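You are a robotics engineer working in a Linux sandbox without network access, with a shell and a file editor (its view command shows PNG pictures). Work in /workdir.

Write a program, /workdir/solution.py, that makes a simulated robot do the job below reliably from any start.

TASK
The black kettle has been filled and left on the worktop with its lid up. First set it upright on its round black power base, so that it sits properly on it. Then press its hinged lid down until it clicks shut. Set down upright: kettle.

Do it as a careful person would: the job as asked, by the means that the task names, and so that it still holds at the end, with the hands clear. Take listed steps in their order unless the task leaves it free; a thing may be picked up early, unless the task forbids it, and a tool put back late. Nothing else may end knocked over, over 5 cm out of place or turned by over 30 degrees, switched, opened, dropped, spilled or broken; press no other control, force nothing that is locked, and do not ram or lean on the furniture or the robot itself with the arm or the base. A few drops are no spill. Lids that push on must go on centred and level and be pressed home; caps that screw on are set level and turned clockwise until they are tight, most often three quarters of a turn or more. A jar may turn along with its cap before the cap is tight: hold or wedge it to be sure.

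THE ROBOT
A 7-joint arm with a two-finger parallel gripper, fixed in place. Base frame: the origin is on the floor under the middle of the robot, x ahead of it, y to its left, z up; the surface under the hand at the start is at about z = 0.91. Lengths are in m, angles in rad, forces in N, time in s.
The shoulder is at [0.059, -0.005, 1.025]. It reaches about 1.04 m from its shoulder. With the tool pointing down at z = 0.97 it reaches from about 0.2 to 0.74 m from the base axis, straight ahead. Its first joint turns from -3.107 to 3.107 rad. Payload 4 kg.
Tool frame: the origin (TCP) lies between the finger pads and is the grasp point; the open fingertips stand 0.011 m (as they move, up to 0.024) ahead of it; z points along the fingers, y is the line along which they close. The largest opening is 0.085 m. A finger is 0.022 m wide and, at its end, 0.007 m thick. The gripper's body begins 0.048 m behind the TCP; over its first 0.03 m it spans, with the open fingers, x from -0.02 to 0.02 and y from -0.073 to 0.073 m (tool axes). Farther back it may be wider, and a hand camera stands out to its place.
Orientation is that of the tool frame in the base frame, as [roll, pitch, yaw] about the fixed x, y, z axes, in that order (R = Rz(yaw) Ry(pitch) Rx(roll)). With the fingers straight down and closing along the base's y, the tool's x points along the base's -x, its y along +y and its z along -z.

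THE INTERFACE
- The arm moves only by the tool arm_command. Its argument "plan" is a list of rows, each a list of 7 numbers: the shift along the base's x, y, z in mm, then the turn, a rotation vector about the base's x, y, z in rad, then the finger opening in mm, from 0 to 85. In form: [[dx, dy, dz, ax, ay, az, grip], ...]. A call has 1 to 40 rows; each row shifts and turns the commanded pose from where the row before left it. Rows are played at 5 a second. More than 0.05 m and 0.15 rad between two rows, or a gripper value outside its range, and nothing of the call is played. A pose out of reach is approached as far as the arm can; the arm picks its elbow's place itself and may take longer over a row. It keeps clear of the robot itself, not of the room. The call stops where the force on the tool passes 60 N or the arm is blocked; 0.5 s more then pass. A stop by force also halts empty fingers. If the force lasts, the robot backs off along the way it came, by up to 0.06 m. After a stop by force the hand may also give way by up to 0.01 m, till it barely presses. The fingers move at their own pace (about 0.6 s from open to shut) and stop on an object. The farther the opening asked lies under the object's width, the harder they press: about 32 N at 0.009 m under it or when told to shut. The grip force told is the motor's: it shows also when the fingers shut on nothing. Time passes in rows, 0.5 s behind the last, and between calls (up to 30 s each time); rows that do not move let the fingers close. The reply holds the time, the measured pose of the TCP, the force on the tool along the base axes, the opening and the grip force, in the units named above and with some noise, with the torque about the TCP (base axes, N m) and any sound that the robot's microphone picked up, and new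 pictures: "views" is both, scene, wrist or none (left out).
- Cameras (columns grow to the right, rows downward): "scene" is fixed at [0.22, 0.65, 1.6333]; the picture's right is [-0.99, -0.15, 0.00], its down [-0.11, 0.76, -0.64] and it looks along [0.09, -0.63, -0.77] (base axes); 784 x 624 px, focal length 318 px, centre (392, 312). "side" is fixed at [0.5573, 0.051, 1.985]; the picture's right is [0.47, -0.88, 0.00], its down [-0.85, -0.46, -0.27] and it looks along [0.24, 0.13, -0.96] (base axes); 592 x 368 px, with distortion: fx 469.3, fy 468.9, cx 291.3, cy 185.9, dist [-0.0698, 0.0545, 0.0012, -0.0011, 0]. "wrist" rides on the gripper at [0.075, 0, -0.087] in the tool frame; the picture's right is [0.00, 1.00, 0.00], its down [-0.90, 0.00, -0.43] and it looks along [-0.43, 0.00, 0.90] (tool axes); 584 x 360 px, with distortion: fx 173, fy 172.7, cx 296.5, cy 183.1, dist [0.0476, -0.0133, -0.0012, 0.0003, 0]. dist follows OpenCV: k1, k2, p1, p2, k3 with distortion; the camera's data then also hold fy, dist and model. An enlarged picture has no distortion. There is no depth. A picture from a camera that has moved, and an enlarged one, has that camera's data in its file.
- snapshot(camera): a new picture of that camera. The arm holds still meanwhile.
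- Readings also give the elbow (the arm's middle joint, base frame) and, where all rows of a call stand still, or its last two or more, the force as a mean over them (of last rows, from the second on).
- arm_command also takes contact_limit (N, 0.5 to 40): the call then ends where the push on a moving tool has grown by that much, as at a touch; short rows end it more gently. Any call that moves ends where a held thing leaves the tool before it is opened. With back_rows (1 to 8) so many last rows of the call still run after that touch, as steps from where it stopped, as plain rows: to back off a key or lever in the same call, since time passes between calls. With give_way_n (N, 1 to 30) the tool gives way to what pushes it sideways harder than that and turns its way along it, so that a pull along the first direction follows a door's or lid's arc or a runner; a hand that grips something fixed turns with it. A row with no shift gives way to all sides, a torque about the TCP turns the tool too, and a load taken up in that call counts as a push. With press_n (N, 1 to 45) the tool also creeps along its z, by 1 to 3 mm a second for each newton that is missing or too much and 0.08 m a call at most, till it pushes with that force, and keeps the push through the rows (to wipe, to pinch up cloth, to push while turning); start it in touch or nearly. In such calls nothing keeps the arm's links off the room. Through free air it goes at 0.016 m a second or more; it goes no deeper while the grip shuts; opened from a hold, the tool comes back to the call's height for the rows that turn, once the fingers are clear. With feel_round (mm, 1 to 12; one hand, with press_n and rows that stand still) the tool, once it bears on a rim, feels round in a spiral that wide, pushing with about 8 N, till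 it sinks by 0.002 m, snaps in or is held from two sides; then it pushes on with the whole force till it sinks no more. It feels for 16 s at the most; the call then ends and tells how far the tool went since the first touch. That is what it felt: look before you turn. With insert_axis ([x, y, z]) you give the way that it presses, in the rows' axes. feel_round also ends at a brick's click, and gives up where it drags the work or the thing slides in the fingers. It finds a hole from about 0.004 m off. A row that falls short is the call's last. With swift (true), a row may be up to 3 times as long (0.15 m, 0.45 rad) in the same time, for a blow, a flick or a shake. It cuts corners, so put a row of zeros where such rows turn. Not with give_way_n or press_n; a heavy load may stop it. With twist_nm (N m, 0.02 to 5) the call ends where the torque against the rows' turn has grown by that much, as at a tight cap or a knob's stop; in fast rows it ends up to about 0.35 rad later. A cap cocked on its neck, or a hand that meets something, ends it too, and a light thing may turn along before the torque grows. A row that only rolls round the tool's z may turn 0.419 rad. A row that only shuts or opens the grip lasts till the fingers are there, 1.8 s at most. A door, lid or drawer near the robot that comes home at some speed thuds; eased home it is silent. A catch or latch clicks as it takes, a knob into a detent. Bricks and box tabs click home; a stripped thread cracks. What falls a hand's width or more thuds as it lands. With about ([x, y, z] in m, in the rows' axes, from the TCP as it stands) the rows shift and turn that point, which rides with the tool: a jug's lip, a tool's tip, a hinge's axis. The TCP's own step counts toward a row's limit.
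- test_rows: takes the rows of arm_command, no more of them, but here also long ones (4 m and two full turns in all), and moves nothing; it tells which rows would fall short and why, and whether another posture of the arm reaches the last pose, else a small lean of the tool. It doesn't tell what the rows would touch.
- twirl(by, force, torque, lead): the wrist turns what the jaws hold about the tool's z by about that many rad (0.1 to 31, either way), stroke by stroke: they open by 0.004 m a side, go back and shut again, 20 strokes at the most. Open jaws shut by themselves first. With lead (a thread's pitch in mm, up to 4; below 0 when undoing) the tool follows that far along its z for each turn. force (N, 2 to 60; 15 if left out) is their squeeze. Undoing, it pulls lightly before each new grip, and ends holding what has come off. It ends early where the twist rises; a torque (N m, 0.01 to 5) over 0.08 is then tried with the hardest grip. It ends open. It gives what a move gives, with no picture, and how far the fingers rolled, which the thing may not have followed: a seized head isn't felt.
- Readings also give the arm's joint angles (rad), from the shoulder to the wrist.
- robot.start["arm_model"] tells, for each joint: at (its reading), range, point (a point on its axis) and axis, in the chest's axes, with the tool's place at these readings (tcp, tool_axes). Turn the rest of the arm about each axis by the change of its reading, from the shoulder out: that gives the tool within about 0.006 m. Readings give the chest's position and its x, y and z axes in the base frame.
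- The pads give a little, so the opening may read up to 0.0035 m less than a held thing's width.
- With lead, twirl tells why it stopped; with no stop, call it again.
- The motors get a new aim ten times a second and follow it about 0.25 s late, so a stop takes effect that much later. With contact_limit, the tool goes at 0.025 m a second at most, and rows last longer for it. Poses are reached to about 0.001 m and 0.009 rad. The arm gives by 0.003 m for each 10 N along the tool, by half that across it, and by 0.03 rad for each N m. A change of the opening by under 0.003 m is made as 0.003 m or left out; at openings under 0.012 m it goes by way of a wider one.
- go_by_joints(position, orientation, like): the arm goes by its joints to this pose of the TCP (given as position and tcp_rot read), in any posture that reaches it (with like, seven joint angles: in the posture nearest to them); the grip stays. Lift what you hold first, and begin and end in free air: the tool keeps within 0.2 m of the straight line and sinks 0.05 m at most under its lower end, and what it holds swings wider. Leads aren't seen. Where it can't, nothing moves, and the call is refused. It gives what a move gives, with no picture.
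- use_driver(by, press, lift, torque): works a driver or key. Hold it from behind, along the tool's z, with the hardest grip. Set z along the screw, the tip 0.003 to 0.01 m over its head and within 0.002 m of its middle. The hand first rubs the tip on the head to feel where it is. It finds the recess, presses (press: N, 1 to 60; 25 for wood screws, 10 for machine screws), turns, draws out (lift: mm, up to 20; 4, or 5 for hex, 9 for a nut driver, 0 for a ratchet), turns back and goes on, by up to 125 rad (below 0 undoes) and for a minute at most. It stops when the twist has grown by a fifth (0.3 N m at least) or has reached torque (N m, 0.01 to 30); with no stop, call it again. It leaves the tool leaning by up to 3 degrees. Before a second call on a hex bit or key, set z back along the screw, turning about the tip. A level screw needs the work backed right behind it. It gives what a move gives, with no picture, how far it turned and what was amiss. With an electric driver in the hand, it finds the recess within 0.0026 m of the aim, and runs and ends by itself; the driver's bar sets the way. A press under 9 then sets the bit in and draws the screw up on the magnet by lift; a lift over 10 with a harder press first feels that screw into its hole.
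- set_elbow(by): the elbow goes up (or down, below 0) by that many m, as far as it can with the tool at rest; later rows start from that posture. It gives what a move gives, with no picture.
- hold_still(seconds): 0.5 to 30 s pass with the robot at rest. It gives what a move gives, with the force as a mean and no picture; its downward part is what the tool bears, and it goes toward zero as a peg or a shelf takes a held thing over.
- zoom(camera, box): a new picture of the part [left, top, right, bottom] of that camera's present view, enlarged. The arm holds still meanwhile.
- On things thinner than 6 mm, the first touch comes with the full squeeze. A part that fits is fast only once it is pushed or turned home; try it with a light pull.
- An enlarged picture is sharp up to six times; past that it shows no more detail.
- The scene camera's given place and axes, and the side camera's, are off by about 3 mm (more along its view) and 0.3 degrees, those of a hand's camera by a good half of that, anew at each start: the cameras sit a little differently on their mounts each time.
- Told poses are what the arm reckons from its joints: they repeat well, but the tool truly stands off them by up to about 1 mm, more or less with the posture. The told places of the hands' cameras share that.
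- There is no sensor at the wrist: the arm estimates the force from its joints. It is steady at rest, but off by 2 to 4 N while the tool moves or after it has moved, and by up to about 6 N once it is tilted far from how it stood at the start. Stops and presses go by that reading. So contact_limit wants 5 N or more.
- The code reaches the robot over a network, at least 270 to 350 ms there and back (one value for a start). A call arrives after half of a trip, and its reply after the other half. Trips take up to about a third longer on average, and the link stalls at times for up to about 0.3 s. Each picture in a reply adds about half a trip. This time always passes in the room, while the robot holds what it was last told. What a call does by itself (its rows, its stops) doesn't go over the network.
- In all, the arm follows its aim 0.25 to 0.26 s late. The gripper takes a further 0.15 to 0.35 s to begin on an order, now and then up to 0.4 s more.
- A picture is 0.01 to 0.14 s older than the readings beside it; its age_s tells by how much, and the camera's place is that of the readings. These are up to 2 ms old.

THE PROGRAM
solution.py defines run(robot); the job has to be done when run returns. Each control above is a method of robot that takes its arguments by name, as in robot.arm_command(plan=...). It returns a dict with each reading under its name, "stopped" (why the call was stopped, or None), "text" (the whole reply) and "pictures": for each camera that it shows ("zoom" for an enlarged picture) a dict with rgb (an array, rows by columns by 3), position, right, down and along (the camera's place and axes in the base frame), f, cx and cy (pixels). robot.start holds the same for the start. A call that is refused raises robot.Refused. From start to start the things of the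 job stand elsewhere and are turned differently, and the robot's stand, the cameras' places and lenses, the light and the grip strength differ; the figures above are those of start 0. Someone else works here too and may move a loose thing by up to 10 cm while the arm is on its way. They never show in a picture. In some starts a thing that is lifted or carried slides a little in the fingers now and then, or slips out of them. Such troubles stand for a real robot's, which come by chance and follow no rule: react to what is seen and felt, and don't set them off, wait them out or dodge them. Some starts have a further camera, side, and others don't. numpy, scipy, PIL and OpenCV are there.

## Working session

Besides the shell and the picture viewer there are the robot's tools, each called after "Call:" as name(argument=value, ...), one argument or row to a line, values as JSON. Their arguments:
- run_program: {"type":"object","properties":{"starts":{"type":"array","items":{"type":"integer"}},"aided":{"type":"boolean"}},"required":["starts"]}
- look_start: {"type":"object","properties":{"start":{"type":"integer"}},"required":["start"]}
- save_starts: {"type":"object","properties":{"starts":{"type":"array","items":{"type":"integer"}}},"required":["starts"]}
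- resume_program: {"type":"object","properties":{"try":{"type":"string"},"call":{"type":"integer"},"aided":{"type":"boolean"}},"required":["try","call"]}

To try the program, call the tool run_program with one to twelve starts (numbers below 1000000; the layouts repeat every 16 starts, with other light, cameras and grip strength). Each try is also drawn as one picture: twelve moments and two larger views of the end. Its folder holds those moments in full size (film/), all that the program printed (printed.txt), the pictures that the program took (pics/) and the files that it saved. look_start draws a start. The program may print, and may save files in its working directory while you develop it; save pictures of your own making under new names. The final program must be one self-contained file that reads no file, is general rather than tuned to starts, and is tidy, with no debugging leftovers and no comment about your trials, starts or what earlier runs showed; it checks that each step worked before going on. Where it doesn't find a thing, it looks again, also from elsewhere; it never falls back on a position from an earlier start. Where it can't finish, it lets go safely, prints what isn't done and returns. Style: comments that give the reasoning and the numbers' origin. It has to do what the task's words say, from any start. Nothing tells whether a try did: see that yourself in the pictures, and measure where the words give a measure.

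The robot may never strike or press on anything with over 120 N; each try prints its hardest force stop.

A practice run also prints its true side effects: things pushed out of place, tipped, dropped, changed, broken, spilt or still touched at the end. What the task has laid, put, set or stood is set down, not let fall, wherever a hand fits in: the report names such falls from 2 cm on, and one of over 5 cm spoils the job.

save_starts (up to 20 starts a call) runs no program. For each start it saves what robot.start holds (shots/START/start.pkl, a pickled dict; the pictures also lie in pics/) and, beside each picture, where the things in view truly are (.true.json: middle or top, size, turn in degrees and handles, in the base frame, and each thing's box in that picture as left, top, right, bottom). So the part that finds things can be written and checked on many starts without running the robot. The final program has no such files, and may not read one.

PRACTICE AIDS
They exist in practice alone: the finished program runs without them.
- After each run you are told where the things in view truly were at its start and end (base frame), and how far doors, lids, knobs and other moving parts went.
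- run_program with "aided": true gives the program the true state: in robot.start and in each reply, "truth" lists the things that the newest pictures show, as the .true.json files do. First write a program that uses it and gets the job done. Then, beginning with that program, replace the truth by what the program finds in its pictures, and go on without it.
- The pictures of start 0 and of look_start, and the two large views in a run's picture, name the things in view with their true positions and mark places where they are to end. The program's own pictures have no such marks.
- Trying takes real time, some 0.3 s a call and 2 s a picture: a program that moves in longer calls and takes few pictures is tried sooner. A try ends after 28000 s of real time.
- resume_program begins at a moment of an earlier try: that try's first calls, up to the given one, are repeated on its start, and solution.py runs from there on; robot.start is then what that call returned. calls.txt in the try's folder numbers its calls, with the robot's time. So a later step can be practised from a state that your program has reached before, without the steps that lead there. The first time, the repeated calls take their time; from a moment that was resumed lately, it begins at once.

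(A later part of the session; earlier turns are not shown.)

Call:
resume_program(
  try="016_start14",
  call=30,
  aided=true,
)

```text
start 14: the program ran to its end; ended at 51 s after 3 calls; force stops 0; side effects: none; picture: runs/025_start14/film.png
truly, at the start (base frame, m): kettle middle [0.71, 0.178, 1.008], turned 108.0 degrees; kettle base top [0.823, -0.149, 0.927], turned 58.0 degrees; kettle lid middle [0.703, 0.199, 1.166], turned to 81.9 degrees (shut 0.0, open 82.0); hob power key middle [0.332, -0.098, 0.916], slid to -0.0 (shut 0.0, open 0.002); hob minus key middle [0.303, -0.127, 0.916], slid to -0.0 (shut 0.0, open 0.002); hob plus key middle [0.275, -0.155, 0.916], slid to -0.0 (shut 0.0, open 0.002); dryer water tank middle [0.636, 0.06, 0.762], slid to 0.0 (shut 0.0, open 0.26); pan lid middle [0.403, -0.304, 1.021], turned -135.0 degrees; kettle switch middle [0.794, 0.231, 0.932], turned to -0.0 degrees (shut 0.0, open 14.0); dryer dial middle [0.336, -0.079, 0.762], turned to 0.0 degrees (shut 0.0, open 300.0); hob one zone key middle [0.233, -0.197, 0.916], slid to -0.0 (shut 0.0, open 0.002); kettle cord middle [0.827, -0.192, 1.03]; saucepan middle [0.387, -0.357, 0.967], turned -107.0 degrees; toaster browning dial middle [0.892, 0.048, 0.948], turned to 100.0 degrees (shut 0.0, open 250.0); kettle base middle [0.823, -0.149, 0.921], turned 58.0 degrees; pan lid middle [0.608, -0.361, 1.031], turned -135.0 degrees
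truly, at the end (base frame, m): kettle middle [0.71, 0.178, 1.008], turned 108.0 degrees; kettle base top [0.768, -0.184, 0.927], turned 89.0 degrees; kettle lid middle [0.703, 0.199, 1.166], turned to 81.9 degrees (shut 0.0, open 82.0); kettle cord middle [0.797, -0.232, 1.033]; kettle base middle [0.768, -0.184, 0.921], turned 89.0 degrees; pan lid middle [0.608, -0.361, 1.031], turned -135.0 degrees; stew pan middle [0.608, -0.361, 0.964], turned -135.0 degrees; toaster browning dial middle [0.892, 0.048, 0.948], turned to 100.0 degrees (shut 0.0, open 250.0); kettle plug middle [0.945, -0.289, 1.2], turned -135.0 degrees; toaster lever middle [0.98, 0.003, 1.037], slid to -0.0 (shut 0.0, open 0.076); pan lid middle [0.403, -0.304, 1.021], turned -135.0 degrees; kettle socket switch middle [0.988, -0.258, 1.2], turned to 16.0 degrees (shut 0.0, open 16.0); toaster middle [1.002, -0.019, 1.005], turned -135.0 degrees; cooker isolator switch middle [1.012, -0.234, 1.195], turned to 16.0 degrees (shut 0.0, open 16.0); saucepan middle [0.387, -0.357, 0.967], turned -107.0 degrees; dryer water tank middle [0.636, 0.06, 0.762], slid to 0.0 (shut 0.0, open 0.26)
truly, parts that move: kettle lid turns from 0 (shut) to 82 (open) degrees: 81.9 at the start, 81.9 to 81.9 on the way, 81.9 at the end; hob power key slides from 0 (shut) to 2 (open) mm: -0 at the start, -0 to -0 on the way, -0 at the end; hob minus key slides from 0 (shut) to 2 (open) mm: -0 at the start, -0 to -0 on the way, -0 at the end; hob plus key slides from 0 (shut) to 2 (open) mm: -0 at the start, -0 to -0 on the way, -0 at the end; dryer water tank slides from 0 (shut) to 260 (open) mm: 0 at the start, 0 to 0 on the way, 0 at the end; kettle switch turns from 0 (shut) to 14 (open) degrees: -0 at the start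, -0 to -0 on the way, -0 at the end; dryer dial turns from 0 (shut) to 300 (open) degrees: 0 at the start, 0 to 0 on the way, 0 at the end; hob one zone key slides from 0 (shut) to 2 (open) mm: -0 at the start, -0 to -0 on the way, -0 at the end
scene {'name': 'kettle base', 'top': [0.768, -0.184, 0.927], 'size': [0.02, 0.02], 'yaw': 89.0}
scene {'name': 'kettle cord', 'centre': [0.797, -0.232, 1.033], 'corners': [[0.937, -0.282, 1.163], [0.937, -0.281, 1.17], [0.669, -0.191, 0.924], [0.667, -0.192, 0.931]], 'top_z': 1.17}
scene {'name': 'kettle base', 'centre': [0.768, -0.184, 0.921], 'size': [0.179, 0.179, 0.023], 'yaw': 89.0, 'tilt': 0, 'foot_top_z': [0.91, 0.933]}
side {'name': 'kettle base', 'top': [0.768, -0.184, 0.927], 'size': [0.02, 0.02], 'yaw': 89.0}
side {'name': 'kettle cord', 'centre': [0.797, -0.232, 1.033], 'corners': [[0.937, -0.282, 1.163], [0.937, -0.281, 1.17], [0.669, -0.191, 0.924], [0.667, -0.192, 0.931]], 'top_z': 1.17}
side {'name': 'kettle base', 'centre': [0.768, -0.184, 0.921], 'size': [0.179, 0.179, 0.023], 'yaw': 89.0, 'tilt': 0, 'foot_top_z': [0.91, 0.933]}
wrist {'name': 'kettle base', 'top': [0.768, -0.184, 0.927], 'size': [0.02, 0.02], 'yaw': 89.0}
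wrist {'name': 'kettle cord', 'centre': [0.797, -0.232, 1.033], 'corners': [[0.937, -0.282, 1.163], [0.937, -0.281, 1.17], [0.669, -0.191, 0.924], [0.667, -0.192, 0.931]], 'top_z': 1.17}
wrist {'name': 'kettle base', 'centre': [0.768, -0.184, 0.921], 'size': [0.179, 0.179, 0.023], 'yaw': 89.0, 'tilt': 0, 'foot_top_z': [0.91, 0.933]}
```

Call:
resume_program(
  try="020_start13",
  call=71,
  aided=true,
)

```text
start 13: the program ran to its end; ended at 148 s after 3 calls; force stops 0; side effects: none; picture: runs/026_start13/film.png
truly, at the start (base frame, m): kettle middle [0.68, 0.1, 1.008], turned 157.0 degrees; kettle base top [0.887, -0.221, 0.927], turned 52.0 degrees; kettle lid middle [0.659, 0.108, 1.166], turned to 81.9 degrees (shut 0.0, open 82.0); hob power key middle [0.367, -0.063, 0.916], slid to -0.0 (shut 0.0, open 0.002); hob minus key middle [0.339, -0.091, 0.916], slid to -0.0 (shut 0.0, open 0.002); hob plus key middle [0.31, -0.12, 0.916], slid to -0.0 (shut 0.0, open 0.002); hob one zone key middle [0.268, -0.162, 0.916], slid to -0.0 (shut 0.0, open 0.002); pan lid middle [0.438, -0.269, 1.021], turned -135.0 degrees; hob two zone key middle [0.24, -0.19, 0.916], slid to -0.0 (shut 0.0, open 0.002); hob three zone key middle [0.211, -0.218, 0.916], slid to -0.0 (shut 0.0, open 0.002); saucepan middle [0.422, -0.322, 0.967], turned -107.0 degrees; dryer dial middle [0.371, -0.043, 0.762], turned to 0.0 degrees (shut 0.0, open 300.0); hob four zone key middle [0.183, -0.247, 0.916], slid to -0.0 (shut 0.0, open 0.002); kettle switch middle [0.695, 0.198, 0.932], turned to -0.0 degrees (shut 0.0, open 14.0); pan lid middle [0.643, -0.325, 1.031], turned -135.0 degrees
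truly, at the end (base frame, m): kettle middle [0.882, -0.21, 1.024], turned 114.0 degrees; kettle lid middle [0.893, -0.236, 1.125], turned to -0.0 degrees (shut 0.0, open 82.0); pan lid middle [0.643, -0.325, 1.031], turned -135.0 degrees; pan lid middle [0.438, -0.269, 1.021], turned -135.0 degrees; stew pan middle [0.643, -0.325, 0.964], turned -135.0 degrees; kettle cord middle [0.87, -0.271, 1.023]; kettle plug middle [0.981, -0.254, 1.2], turned -135.0 degrees; saucepan middle [0.422, -0.322, 0.967], turned -107.0 degrees; grease filter flap middle [0.571, -0.458, 1.543], turned to 0.4 degrees (shut 0.0, open 70.0); kettle socket switch middle [1.023, -0.222, 1.2], turned to 16.0 degrees (shut 0.0, open 16.0); hob power key middle [0.367, -0.063, 0.916], slid to -0.0 (shut 0.0, open 0.002)
truly, parts that move: kettle lid turns from 0 (shut) to 82 (open) degrees: 81.9 at the start, -0 to 81.9 on the way, -0 at the end; hob power key slides from 0 (shut) to 2 (open) mm: -0 at the start, -0 to -0 on the way, -0 at the end; hob minus key slides from 0 (shut) to 2 (open) mm: -0 at the start, -0 to -0 on the way, -0 at the end; hob plus key slides from 0 (shut) to 2 (open) mm: -0 at the start, -0 to -0 on the way, -0 at the end; hob one zone key slides from 0 (shut) to 2 (open) mm: -0 at the start, -0 to -0 on the way, -0 at the end; hob two zone key slides from 0 (shut) to 2 (open) mm: -0 at the start, -0 to -0 on the way, -0 at the end; hob three zone key slides from 0 (shut) to 2 (open) mm: -0 at the start, -0 to -0 on the way, -0 at the end; dryer dial turns from 0 (shut) to 300 (open) degrees: 0 at the start, 0 to 0 on the way, 0 at the end
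scene {'name': 'kettle cord', 'centre': [0.87, -0.271, 1.023], 'corners': [[0.923, -0.3, 1.065], [0.973, -0.246, 1.17], [0.782, -0.221, 0.943], [0.794, -0.262, 0.976]], 'top_z': 1.17}
side {'name': 'kettle cord', 'centre': [0.87, -0.271, 1.023], 'corners': [[0.923, -0.3, 1.065], [0.973, -0.246, 1.17], [0.782, -0.221, 0.943], [0.794, -0.262, 0.976]], 'top_z': 1.17}
wrist {'name': 'kettle cord', 'centre': [0.87, -0.271, 1.023], 'corners': [[0.923, -0.3, 1.065], [0.973, -0.246, 1.17], [0.782, -0.221, 0.943], [0.794, -0.262, 0.976]], 'top_z': 1.17}
```

```bash
cd /workdir; wc src/*.py dev/hook.py; cat dev/build.sh; cat dev/show.sh; cat src/a_geom.py src/b_shapes.py
```

```text
   47   131   986 src/a_geom.py
   26   194  1237 src/b_shapes.py
  167  1098  8733 src/c_view.py
  114   651  5353 src/d_find.py
  112   627  5726 src/e_arm.py
  361  1777 16604 src/f_job.py
   55   422  3354 dev/hook.py
  882  4900 41993 total
cd /workdir; cat src/[a-f]_*.py dev/hook.py $1 > solution.py; python3 -c "import solution"
# usage: show.sh RUN [pattern]
for d in /workdir/runs/$1*; do echo "== $d"; sed -E 's/ k-b\[[^]]*\] \|/ |/; s/  +/ /g; s/\[ /[/g; s/ lid82//; s/K \[[^]]*\] //; s/ ln\[[^]]*\] s/ s/' $d/printed.txt | grep -E "${2:-.}" | cut -c1-170; done
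import cv2
import numpy as np
from scipy import ndimage
from scipy.spatial.transform import Rotation

UP = np.array([0.0, 0.0, 1.0])
TOP = 0.91
deg = np.radians


def unit(v):
    return v / np.linalg.norm(v, axis=-1, keepdims=True)


def level(angle):
    return np.stack([np.cos(angle), np.sin(angle), np.zeros_like(angle)], -1)


def bearing(v):
    return np.arctan2(v[..., 1], v[..., 0])


def apart(a, b):
    return np.linalg.norm((a - b)[..., :2], axis=-1)


def wrap(angle):
    return (angle + np.pi) % (2 * np.pi) - np.pi


def turn(vector):
    return Rotation.from_rotvec(vector).as_matrix()


def turn_between(start, end):
    return Rotation.from_matrix(end @ start.T).as_rotvec()


def ring(radius, height, n=40):
    return radius * level(np.arange(n) * 2 * np.pi / n) + height * UP


def box(xs, ys, zs):
    return np.array([[x, y, z] for x in xs for y in ys for z in zs], float)


BALL = np.vstack([ring(np.cos(e), np.sin(e), 8) for e in (-1.2, -0.6, 0, 0.6, 1.2)])


HANDLE = np.array([(60, 178), (80, 181), (98, 180), (114, 172), (121, 158), (125, 113),
                   (126, 71), (119, 53), (104, 43), (74, 38)]) / 1000
BAR = 0.011
HINGE = np.array([0.0615, 0, 0.199])
LID_UP = deg(82)
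RIM, SEAT = 0.023, 0.017


def kettle_parts(lid):
    body = np.vstack([ring(r, z) for r, z in ((76, 0), (78, 4), (78, 16), (60.5, 191), (57, 196))])
    spout = np.vstack([box([x], (-y, y), [z]) for x, y, z in ((-75, 4, 199), (-52, 25, 198), (-64, 5, 165))])
    switch = box((97, 125), (-11.5, 11.5), (20, 25)) @ turn(deg(-60) * UP).T
    plate = np.vstack([ring(58, 198.5), ring(58, 201), [(-13, 0, 213)]])
    plate[:, 0] = np.maximum(plate[:, 0], -42)
    knob = np.vstack([ring(11, 217, 16), ring(11, 225, 16)]) + (-13, 0, 0)
    hoops = [ring(BAR, 0, 16) @ turn([0, np.arctan2(dr, dz), 0]).T + (r, 0, z)
             for (r, z), (dr, dz) in zip(HANDLE, np.gradient(HANDLE, axis=0))]
    return ([p / 1000 for p in (body, spout, switch)]
            + [(p / 1000 - HINGE) @ turn([0, lid, 0]).T + HINGE for p in (plate, knob)]
            + [np.vstack(pair) for pair in zip(hoops, hoops[1:])])


def base_parts():
    return [np.vstack([ring(r, z, 48) for r, z in ((90, 0), (90, 12), (88.5, 23))]) / 1000]
```

```bash
cd /workdir; cat src/c_view.py src/d_find.py
```

```text
def hand_parts(gap):
    g = 1000 * gap
    tip = 24.5 - 13.5 * (g / 85) ** 2.6
    parts = []
    for side in (-1, 1):
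        pad = np.vstack([box((-11, 11), (g / 2, g / 2 + 7), [tip]),
                         box((-11, 11), (g / 2, g / 2 + 13), (tip - 7, tip - 38))])
        link = np.vstack([box((-w, w), [y], [z]) for w, y, z in (
            (19, g / 2, tip - 40), (13, g / 2 + 13, tip - 36), (13, g / 2 + 29, tip - 48),
            (13, 62 + g / 12, -60 - 0.3 * g), (13, 40, -95), (19, 6, -80))])
        parts += [pad * [1, side, 1], link * [1, side, 1]]
    parts += [np.vstack([box((-20, 20), (-20, 20), [-48]), box((-30, 30), (-42, 42), (-80, -105))]),
              box((-54, -30), (-22, 22), (-122, -82)),
              np.vstack([box((64, 97), (-13, 13), (-112, -82)), box([30], (-8, 8), (-126, -114))]),
              box((30, 76), (-46, 46), (-170, -135)),
              np.vstack([ring(42, -100, 12), ring(42, -260, 12)])]
    return [p / 1000 for p in parts]


class View:
    def __init__(self, picture, mount_error, robot_parts):
        self.eye = np.array(picture['position'], float)
        self.axes = np.array([picture['right'], picture['down'], picture['along']], float)
        self.f = picture['f']
        self.centre = np.array([picture['cx'], picture['cy']], float) - 0.5
        self.mount_error = mount_error
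        rgb = np.ascontiguousarray(picture['rgb'])
        if 'dist' in picture:
            (cx, cy), f = self.centre, self.f
            lens = np.array([[f, 0, cx], [0, picture.get('fy', f), cy], [0, 0, 1]])
            rgb = cv2.undistort(rgb, lens, np.array(picture['dist'], float), None,
                                np.array([[f, 0, cx], [0, f, cy], [0, 0, 1]]))
        self.rgb = rgb
        hidden = ndimage.binary_opening(rgb.max(2) == 0, np.ones((3, 3))).astype(np.uint8) if 'dist' in picture else np.zeros(rgb.shape[:2], np.uint8)
        for part in robot_parts:
            if self.depth(part).max() > 0.01:
                cv2.fillConvexPoly(hidden, cv2.convexHull(self.project(part).astype(np.int32)), 1)
        hidden = cv2.dilate(hidden, np.ones((5, 5), np.uint8))
        self.log = np.log(cv2.GaussianBlur(rgb.astype(np.float32), (0, 0), 0.9) + 10)
        self.log[hidden > 0] = np.nan
        self.tone = self.log @ np.float32([2.0, 0.0, -1.3])

    def depth(self, points):
        return (points - self.eye) @ self.axes[2]

    def project(self, points):
        local = (points - self.eye) @ self.axes.T
        return self.centre + self.f * local[..., :2] / np.maximum(local[..., 2:], 0.005)

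    def sample(self, pixels, image=None):
        image = self.tone if image is None else image
        flat = pixels.reshape(-1, 2)
        values = ndimage.map_coordinates(image, flat.T[::-1], order=1, cval=np.nan)
        return values.reshape(pixels.shape[:-1])


class Thing:
    def __init__(self, parts, foot, axes):
        self.parts, self.foot, self.axes = parts, np.array(foot, float), axes
        self.pivot = np.zeros(3)
        self.support = 0.0

    def placed(self):
        return [p @ self.axes.T + self.foot for p in self.parts]

    @property
    def yaw(self):
        return bearing(self.axes[:, 0])

    @property
    def tilt(self):
        return np.arccos(min(1.0, self.axes[2, 2]))

    def pose(self, local):
        return self.foot + self.axes @ local[0], self.axes @ local[1]


def outline(view, things, spacing=0.005):
    hulls, found = [], []
    for index, thing in enumerate(things):
        for part in thing.placed():
            if view.depth(part).min() < 0.01:
                part = part[view.depth(part) > 0.01]
                if len(part) < 4:
                    continue
            pixels = view.project(part)
            a = cv2.convexHull(pixels.astype(np.float32), returnPoints=False)[:, 0]
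            b = np.roll(a, -1)
            normal = unit((pixels[b] - pixels[a]) @ [[0, -1], [1, 0]] + 1e-9)
            hulls.append((normal, (normal * pixels[a]).sum(1)))
            length = np.linalg.norm(pixels[b] - pixels[a], axis=1) * view.depth(part[a]) / view.f
            run = np.r_[0, np.cumsum(length)]
            at = np.arange(spacing / 2, run[-1], spacing)
            edge = np.searchsorted(run, at) - 1
            share = ((at - run[edge]) / length[edge])[:, None]
            found.append(np.column_stack([part[a[edge]] * (1 - share) + part[b[edge]] * share,
                                          normal[edge], np.full(len(edge), index)]))
    if not found:
        return np.zeros((0, 3)), np.zeros((0, 2)), np.zeros(0, int)
    found = np.vstack(found)
    points, normals = found[:, :3], found[:, 3:5]
    outside = view.project(points) + normals * (0.002 * view.f / view.depth(points))[:, None]
    keep = np.isfinite(view.sample(outside))
    for normal, offset in hulls:
        keep &= (outside @ normal.T - offset).max(1) > 0
    return points[keep], normals[keep], found[keep, 5].astype(int)


def find_edges(view, points, normals, reach):
    scale = view.f / view.depth(points)
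    steps = np.linspace(-reach, reach, 25)
    half = np.maximum(1.0, scale * max(0.0008, reach / 10))[:, None, None] * normals[:, None]
    along = (0.0015 * scale)[:, None, None] * (normals @ [[0, 1], [-1, 0]])[:, None]
    line = view.project(points)[:, None] + (scale[:, None] * steps)[..., None] * normals[:, None]
    rise = sum(view.sample(line + half + k * along) - view.sample(line - half + k * along) for k in (-1, 0, 1)) / 3
    rise = np.nan_to_num(np.maximum(rise, -0.4 * rise))
    peak = (rise[:, 1:-1] >= rise[:, :-2]) & (rise[:, 1:-1] > rise[:, 2:])
    best = 1 + (peak * rise[:, 1:-1] * np.exp(-(steps[1:-1] / reach) ** 2)).argmax(1)
    before, at, after = (rise[np.arange(len(best)), best + k] for k in (-1, 0, 1))
    offset = steps[best] + (steps[1] - steps[0]) * np.clip(0.5 * (after - before) / (2 * at - before - after + 1e-6), -0.5, 0.5)
    return offset, peak.any(1) * np.clip((at - 0.04) / 0.2, 0, 1)


def fit(things, slack, views, others=(), reaches=(0.012, 0.012, 0.008, 0.006, 0.004, 0.003, 0.003)):
    n = 6 * len(things)
    sigma = np.r_[np.ravel(slack), np.repeat([v.mount_error for v in views], 2)]
    moved = np.zeros(len(sigma))
    centres = [v.centre for v in views]
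    for reach in reaches:
        rows, errors, strengths, owners, heights = [np.zeros((0, len(sigma)))], [[]], [[]], [[]], [[]]
        for k, view in enumerate(views):
            view.centre = centres[k] + view.f * moved[n + 2 * k:n + 2 * k + 2]
            points, normals, owner = outline(view, [*things, *others])
            points, normals, owner = (a[owner < len(things)] for a in (points, normals, owner))
            if len(points):
                offset, strength = find_edges(view, points, normals, reach)
                depth = view.depth(points)
                slope = ((view.project(points) - view.centre) * normals).sum(1) / view.f
                outward = np.column_stack([normals, -slope]) @ view.axes
                row = np.zeros((len(points), len(sigma)))
                for i, thing in enumerate(things):
                    row[:, 6 * i:6 * i + 6] = (owner == i)[:, None] * np.hstack([outward, np.cross(points - thing.foot - thing.axes @ thing.pivot, outward)])
                row[:, n + 2 * k:n + 2 * k + 2] = normals * depth[:, None]
                rows.append(row), errors.append(offset), strengths.append(strength), owners.append(owner), heights.append(points[:, 2])
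            view.centre = centres[k]
        rows, errors, strengths, owners, heights = map(np.concatenate, (rows, errors, strengths, owners, heights))
        step = np.zeros(len(sigma))
        for width in (reach, reach / 2, reach / 3, reach / 3):
            weight = strengths / (1 + ((errors - rows @ step) / width) ** 2) ** 2 / 0.003 ** 2
            information = (rows.T * weight) @ rows + np.diag(sigma ** -2.0)
            step = np.linalg.solve(information, (rows.T * weight) @ errors - moved / sigma ** 2)
        moved += step
        for i, thing in enumerate(things):
            pivot = thing.foot + thing.axes @ thing.pivot + step[6 * i:6 * i + 3]
            thing.axes = turn(step[6 * i + 3:6 * i + 6]) @ thing.axes
            thing.foot = pivot - thing.axes @ thing.pivot
    agree = strengths * np.exp(-((errors - rows @ step) / 0.0015) ** 2)
    doubt = np.sqrt(np.diag(np.linalg.inv(information)))
    for i, thing in enumerate(things):
        thing.support = agree[owners == i].sum() / ((owners == i).sum() + 10)
        top = (owners == i) & (heights > thing.foot[2] + 0.235)
        thing.top_support = agree[top].sum() / (top.sum() + 3)
        thing.seen = (owners == i).sum()
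        thing.doubt = doubt[6 * i:6 * i + 6]
    return moved[n:].reshape(-1, 2)


STANDING = (0.05, 0.05, 1e-4, 1e-4, 1e-4, 0.5)
LYING = (0.05, 0.05, 1e-4, 1e-4, 1e-4, 1e-4)
LOOSE = (0.02, 0.02, 0.005, 0.05, 0.05, 0.2)


def kettle_at(foot, yaw, lid, base=None):
    away = 1.0 if base is None else apart(foot, base.foot)
    height, axes = 0.0, turn(yaw * UP)
    if away < 0.09:
        height = SEAT if away < 0.011 else RIM
    elif away < 0.166:
        tilt = np.arctan2(RIM, away - 0.01)
        height, axes = 0.078 * np.sin(tilt), turn(tilt * level(bearing(foot - base.foot) + np.pi / 2)) @ axes
    return Thing(kettle_parts(lid), np.r_[foot[:2], TOP + height], axes)


def contrast(view, inside, outside):
    rise = view.sample(view.project(outside)) - view.sample(view.project(inside))
    return np.nan_to_num(np.clip(rise, -0.3, 0.4)) * (view.depth(inside) > 0.02)


def plane(middle, half, step=0.01):
    span = np.arange(-half, half + step / 2, step)
    return middle + np.stack(np.meshgrid(span, span, [0.0], indexing='ij'), -1)[:, :, 0]


def likely_places(views, profile, grid, count):
    angle, radius, height = np.array(profile, float).T
    score = 0
    for view in views:
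        places = grid[..., None, :]
        outward = level(bearing(view.eye - places) + deg(angle))
        edge = places + radius[:, None] * outward + height[:, None] * UP
        sight = unit(view.eye - edge)
        across = 0.011 * unit(outward - sight * (outward * sight).sum(-1, keepdims=True))
        score = score + contrast(view, edge - across, edge + across).mean(-1)
    peaks = np.argwhere(score == ndimage.maximum_filter(score, 7))
    return grid[tuple(peaks[np.argsort(-score[tuple(peaks.T)])[:count]].T)]


def search_base(views, grid, others=()):
    profile = [(a, 0.09, 0.023 * (abs(a) > 90)) for a in range(-180, 180, 15)]
    found = [Thing(base_parts(), place, np.eye(3)) for place in likely_places(views, profile, grid, 5)]
    for base in found:
        fit([base], [LYING], views, others)
    return max(found, key=lambda base: base.support)


def best_match(views, candidates, shifts, width):
    tried = []
    for thing in candidates:
        score = np.zeros(len(shifts))
        for view in views:
            points, normals, _ = outline(view, [thing], 1.7 * width)
            moved, across = points + shifts[:, None], width * normals @ view.axes[:2]
            score += contrast(view, moved - across, moved + across).sum(1) / (len(points) + 10)
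        thing.foot = thing.foot + shifts[score.argmax()]
        tried.append((score.max(), thing))
    return max(tried, key=lambda pair: pair[0])[1]


def search_kettle(views, grid, lid, base=None):
    profile = [(a, 0.079 - 0.1 * z, z) for a in (-90, 90) for z in np.linspace(0.02, 0.18, 7)]
    profile += [(a, 0.078, 0) for a in range(-60, 61, 20)] + [(a, 0.06, 0.196) for a in range(120, 241, 30)]
    shifts = box(*[np.linspace(-0.02, 0.02, 9)] * 2, [0])
    if base is not None:
        grid = grid + RIM * UP * (apart(grid, base.foot) < 0.13)[..., None]
    found = []
    for place in likely_places(views, profile, grid, 3):
        kettle = best_match(views, [kettle_at(place, yaw, lid, base) for yaw in deg(np.arange(0, 360, 10))], shifts, 0.006)
        fit([kettle], [STANDING if kettle.foot[2] == TOP else LOOSE], views)
        found.append(kettle)
    return max(found, key=lambda kettle: kettle.support)


def cord_on_seat(view, base):
    grid = plane(base.foot + SEAT * UP, 0.07, 0.001)
    edges = ndimage.gaussian_gradient_magnitude(view.sample(view.project(grid), view.log[..., 1]), 1.2)
    points = grid[(apart(grid, base.foot) < 0.06) & (edges > 0.04)]
    if len(points) < 300:
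        return None
    near = points[apart(points, 0) <= np.median(apart(points, 0))]
    return near.mean(0), np.cross(UP, np.linalg.eigh(np.cov(points.T))[1][:, -1])


class Worktop:
    def __init__(self, views, base, kettle):
        grid = plane(base.foot, 0.6)
        self.corner = grid[0, 0]
        away = np.linalg.norm(grid - base.foot, axis=-1)
        votes = np.zeros(away.shape)
        for view in views:
            pixels = view.project(grid)
            red, green, blue = (view.sample(pixels, view.log[..., k]) for k in range(3))
            covered = np.zeros(view.tone.shape, np.uint8)
            for part in kettle.placed():
                cv2.fillConvexPoly(covered, cv2.convexHull(view.project(part).astype(np.int32)), 1)
            seen = np.isfinite(red) & (view.depth(grid) > 0.05) & (view.sample(pixels, covered.astype(np.float32)) == 0)
            look = np.stack([red, red - green, green - blue], -1)
            usual = look[seen & (away > 0.1) & (away < 0.25)]
            if len(usual) > 200:
                for k in (0, 1):
                    usual = usual[usual[:, k] >= np.median(usual[:, k])]
                off = look - np.median(usual, 0)
                votes += seen * np.where((off[..., 0] > -0.55) & (off[..., 2] - off[..., 1] < 0.13), 1, -1)
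        free = (votes > 0) | (away < 0.1) | (np.linalg.norm((grid - kettle.foot)[..., :2], axis=-1) < 0.14)
        free = ndimage.median_filter(free, 5)
        self.room = 0.01 * (ndimage.distance_transform_edt(free) - ndimage.distance_transform_edt(~free))

    def clearance(self, points):
        cells = (points - self.corner)[..., :2] / 0.01
        return ndimage.map_coordinates(self.room, np.moveaxis(cells, -1, 0), order=1, mode='nearest')
```

```bash
cd /workdir; cat src/e_arm.py; cat dev/hook.py; cat dev/h.py
```

```text
def aim(azimuth, pitch, roll=0.0):
    forward = level(azimuth) * np.cos(pitch) - UP * np.sin(pitch)
    across = level(azimuth - np.pi / 2)
    return np.column_stack([np.cross(across, forward), across, forward]) @ turn(roll * UP)


class Arm:
    def __init__(self, robot):
        self.robot, self.reading, self.grip, self.clicked = robot, robot.start, 85, False
        model = robot.start['arm_model']
        shoulder, elbow, wrist = np.array(model['point'])[[1, 3, 5]]
        self.shoulder = shoulder + robot.start['chest position']
        self.upper, self.fore, self.hand = map(np.linalg.norm, (elbow - shoulder, wrist - elbow, model['tcp'] - wrist))
        self.cameras = {name: View(robot.start['pictures'][name], 0, []) for name in ('wrist', 'scene')}
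        self.scene_skew, self.scene_error = np.zeros(2), 0.007
        self.eye = (self.cameras['wrist'].eye - self.tcp) @ self.axes
        self.eye_axes = self.cameras['wrist'].axes @ self.axes

    @property
    def tcp(self):
        return np.array(self.reading['position'])

    @property
    def axes(self):
        return Rotation.from_euler('xyz', self.reading['tcp_rot']).as_matrix()

    @property
    def force(self):
        return np.array(self.reading['force'])

    def call(self, control, **arguments):
        reply = getattr(self.robot, control)(**arguments)
        self.reading = {**self.reading, **reply}
        self.clicked |= any(line.startswith('heard') and 'click' in line for line in reply['text'].splitlines())
        return reply

    def posture(self, tcp, axes, elbow_out=0.0):
        reach = tcp - self.hand * axes[:, 2] - self.shoulder
        length = np.linalg.norm(reach)
        if not 0.262 < length < self.upper + self.fore - 0.008:
            return None
        elbow = np.arccos((length ** 2 - self.upper ** 2 - self.fore ** 2) / (2 * self.upper * self.fore))
        lean = np.arccos(reach[2] / length) - np.arcsin(self.fore * np.sin(elbow) / length)
        upper = turn(elbow_out * reach / length) @ turn(bearing(reach) * UP) @ turn([0, lean, 0])
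        shoulder = Rotation.from_matrix(upper).as_euler('ZYZ') * [1, 1, -1] if elbow_out else (bearing(reach), lean, 0)
        rest = turn([0, -elbow, 0]) @ upper.T @ axes @ turn(np.pi * UP)
        wrists = [(np.arctan2(-s * rest[1, 2], s * rest[0, 2]), s * np.arccos(np.clip(rest[2, 2], -1, 1)),
                   np.arctan2(-s * rest[2, 1], -s * rest[2, 0])) for s in (1, -1)]
        wrist = min(wrists, key=lambda w: w[0] ** 2 + w[2] ** 2)
        return np.r_[shoulder, elbow, wrist] if abs(wrist[1]) < 1.8 else None

    def reaches(self, poses):
        return all(self.posture(*pose) is not None for pose in poses)

    def move(self, *poses, speed=0.15, grip=None, rest=1, **guard):
        self.grip = self.grip if grip is None else grip
        rows, (tcp, axes) = [], (self.tcp, self.axes)
        for next_tcp, next_axes in poses:
            shift, spin = next_tcp - tcp, turn_between(axes, next_axes)
            count = int(max(np.linalg.norm(shift), np.linalg.norm(spin) / 4) / (speed / 5)) + 1
            rows += [[*(1000 * shift / count).tolist(), *(spin / count).tolist(), self.grip]] * count
            tcp, axes = next_tcp, next_axes
        rows += [[0, 0, 0, 0, 0, 0, self.grip]] * rest
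        return not any(self.call('arm_command', plan=rows[i:i + 40], **guard)['stopped'] for i in range(0, len(rows), 40))

    def shift(self, by, **how):
        return self.move((self.tcp + by, self.axes), **how)

        self.move(grip=opening, rest=6)

    def swing(self, tcp, axes, elbow_out=0.0):
        like = self.posture(tcp, axes, elbow_out)
        if like is None:
            return False
        stops = [(tcp, axes, like)]
        if abs(like - self.reading['joint angles'])[[2, 4]].max() > 1.4:
            heading = bearing(self.tcp + tcp)
            straight = 0.5 * level(heading) + 1.28 * UP, aim(heading, deg(13))
            stops.insert(0, (*straight, self.posture(*straight) * [1, 1, 0, 1, 0, 0, 0]))
        for position, orientation, joints in stops:
            if self.call('go_by_joints', position=position.tolist(), like=joints.tolist(),
                         orientation=Rotation.from_matrix(orientation).as_euler('xyz').tolist())['stopped']:
                return False
        return np.linalg.norm(self.tcp - tcp) < 0.02

    def view(self, camera, around=None, radius=0.0):
        lens = self.cameras[camera]
        if camera == 'wrist':
            lens.eye, lens.axes = self.tcp + self.axes @ self.eye, self.eye_axes @ self.axes.T
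        if around is None:
            picture = self.call('snapshot', camera=camera)['pictures'][camera]
        else:
            size = lens.rgb.shape[1::-1]
            pixels = lens.project(around + radius * BALL)
            low, high = np.clip(pixels.min(0), 0, size), np.clip(pixels.max(0), 0, size)
            if (high - low).min() < 20:
                return []
            picture = self.call('zoom', camera=camera, box=[int(x) for x in (*low, *high)])['pictures']['zoom']
        parts = [part @ self.axes.T + self.tcp for part in hand_parts(self.reading['finger_gap'])]
        if camera == 'wrist':
            return [View(picture, 0.005, parts[:5])]
        joints = [self.tcp - self.hand * self.axes[:, 2], np.array(self.reading['elbow']), self.shoulder]
        parts += [np.vstack([a + 0.065 * BALL, b + 0.065 * BALL]) for a, b in zip(joints, joints[1:])]
        view = View(picture, self.scene_error, parts)
        view.centre += view.f * self.scene_skew
        return [view]

    def views(self, around=None, radius=0.0):
        return self.view('wrist', around, radius) + self.view('scene', around, radius)


# ---- development only ----
import pickle as _pk
np.set_printoptions(precision=1, suppress=True, linewidth=200)
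_T = {}
_call, _view = Arm.call, Arm.view
_SAVED = []
def _fk(m, q, chest):
    R = np.eye(3); t = np.zeros(3); P = []
    for i in range(7):
        p = np.array(m['point'][i]) + chest; P.append(R @ p + t)
        r = turn(unit(np.array(m['axis'][i])) * (q[i] - m['at'][i])); t = t + R @ (p - r @ p); R = R @ r
    return R @ (np.array(m['tcp']) + chest) + t, R @ np.array(m['tool_axes']).T, P
def _c(self, control, **kw):
    q0 = np.array(self.reading['joint angles'])
    r = _call(self, control, **kw)
    if control == 'go_by_joints':
        q1 = np.array(r['joint angles']); pts = []
        for s in np.linspace(0, 1, 15):
            p, R, P = _fk(self.robot.start['arm_model'], q0 + s * (q1 - q0), np.array(self.robot.start['chest position']))
            pts += [np.vstack(hand_parts(0.085)) @ R.T + p]
        pts = np.vstack(pts); far = apart(pts, 0) > 0.42
        print('   swing', q0, q1, 'far top %.2f low %.2f' % (pts[far, 2].max(), pts[:, 2].min()))
    for t in r.get('truth') or []: _T.setdefault(t['name'], {}).update(t)
    if r.get('stopped'): print('   STOP', r['stopped'][:90])
    for l in r['text'].splitlines():
        if l.startswith('heard'): print('   ', l, r.get('time'))
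    if control in ('zoom', 'snapshot'):
        _SAVED.append(dict(cam=kw['camera'], pic=r['pictures'].get('zoom') or r['pictures'][kw['camera']], p=self.tcp, R=self.axes, gap=self.reading['finger_gap'], elbow=self.reading['elbow'], time=self.reading['time'], truth=_pk.loads(_pk.dumps(_T))))
    return r
Arm.call = _c
def _true_kettle():
    k = _T['kettle']; l = _T['kettle lid']; c = np.array(k['centre'])
    R = Rotation.align_vectors([np.array(k['handles'][0]) - c, np.array(l['pivot']) - c, np.array(l['axis']) * 0.1], [[0.094, 0, 0.015], [0.030, 0, 0.101], [0, 0.1, 0]])[0].as_matrix()
    return c - R @ [0.0315, 0, 0.098], R
def _lean(R):
    y = bearing(R[:, 0]); return np.degrees([R[:, 2] @ level(y), R[:, 2] @ level(y + np.pi / 2)])
def _log(self, tag, *a):
    arm = self.arm; k, b = self.kettle, self.base; r = arm.reading
    s = '%5.1f %-9s %s' % (r['time'], tag, ' '.join(str(np.round(np.array(x) * 1.0, 2).tolist()) for x in a))
    if not a:
        s += 'K %s y%.0f ln%s s%.2f B s%.2f k-b%s' % ((k.foot * 1000).round().astype(int), np.degrees(k.yaw), _lean(k.axes), k.support, b.support, ((k.foot - b.foot) * 1000).round().astype(int))
        if 'kettle' in _T and 'kettle base' in _T:
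            c, R = _true_kettle(); B = np.r_[_T['kettle base']['top'][:2], TOP]
            s += ' | eK%s ey%.1f eB%s T k-b%s ln%s by%.0f lid%.0f' % (((k.foot - c) * 1000).round().astype(int), np.degrees(wrap(k.yaw - bearing(R[:, 0]))), ((b.foot - B)[:2] * 1000).round().astype(int), ((c - B) * 1000).round().astype(int), _lean(R), _T['kettle base']['yaw'], _T['kettle lid']['now'])
        s += ' | F%s g%.1f/%.0f' % (np.round(r['force']).astype(int), r['finger_gap'] * 1000, r['grip_force'])
        if tag in ('ready', 'hold', 'swivelled', 'pushed'): s += ' q%s' % np.array(r['joint angles'])
    if _SAVED: _SAVED[-1].setdefault('tag', tag); _SAVED[-1].setdefault('skew', arm.scene_skew)
    print(s)
Job.log = _log
_run = run
def run(robot):
    try: _run(robot)
    finally: _pk.dump(_SAVED, open('data.pkl', 'wb'))
import sys,pickle,glob,time,json,copy
sys.path.insert(0,'/workdir/dev')
for f in ('src/a_geom.py','src/b_shapes.py','src/c_view.py','src/d_find.py','src/e_arm.py','src/f_job.py'): exec(open('/workdir/'+f).read())
from mos import mosaic
from kin import Kin
np.set_printoptions(precision=3,suppress=True,linewidth=200)
def data(s): return pickle.load(open(glob.glob(f'/workdir/runs/01[34]_start{s}/data.pkl')[0],'rb'))
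def mkview(pic,cam,p,R,gap,q=None,K=None):
    parts=[x@R.T+p for x in hand_parts(gap)]
    if cam=='wrist': parts=parts[:5]
    elif K is not None:
        P=K.fk(q)[2]; ch=[p-0.26*R[:,2],P[5],P[3],P[1]]
        parts+=[np.vstack([a+0.065*BALL,b+0.065*BALL]) for a,b in zip(ch,ch[1:])]
    return View(pic,0.005 if cam=='wrist' else 0.007,parts)
def kin_of(s): return Kin(pickle.load(open(f'/workdir/shots/{s}/start.pkl','rb'))['arm_model'])
def dview(d,K): return mkview(d['pic'],d['cam'],d['p'],d['R'],d.get('gap',0.085),d['q'],K)
def tk(T):
    k=T['kettle']; a=deg(k['yaw']); c=np.array(k['centre'])-0.0315*level(a); c[2]=k['centre'][2]-0.098
    return Thing(kettle_parts(deg(T['kettle lid']['now'])),c,turn(a*UP))
def tb(T): return Thing(base_parts(),np.r_[T['kettle base']['top'][:2],0.91],np.eye(3))
def draw(v,things,shift=(0,0),up=1):
    c=v.centre; v.centre=c+v.f*np.array(shift); im=v.rgb[:,:,::-1].copy(); im[np.isnan(v.tone)]//=2
    if up!=1: im=cv2.resize(im,None,fx=up,fy=up,interpolation=cv2.INTER_CUBIC)
    P,N,o=outline(v,things,0.004)
    for u in v.project(P): cv2.circle(im,tuple(int(x) for x in np.round(((u+.5)*up-.5)*16)),14,(0,255,0),-1,cv2.LINE_AA,4)
    v.centre=c; return im

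def load(run): return pickle.load(open(glob.glob(f'/workdir/runs/{run}*/data.pkl')[0],'rb'))
SHOULDER=np.array([0.059,-0.005,1.025])
def vw(d):
    parts=[x@d['R'].T+d['p'] for x in hand_parts(d['gap'])]
    if d['cam']=='wrist': return View(d['pic'],0.005,parts[:5])
    J=[d['p']-0.31*d['R'][:,2],np.array(d['elbow']),SHOULDER]
    return View(d['pic'],0.007,parts+[np.vstack([a+0.065*BALL,b+0.065*BALL]) for a,b in zip(J,J[1:])])
def tk6(T):
    k=T['kettle']; l=T['kettle lid']; c=np.array(k['centre'])
    R=Rotation.align_vectors([np.array(k['handles'][0])-c,np.array(l['pivot'])-c,np.array(l['axis'])*0.1],[[0.094,0,0.015],[0.030,0,0.101],[0,0.1,0]])[0].as_matrix()
    return Thing(kettle_parts(deg(l['now'])),c-R@[0.0315,0,0.098],R)
```

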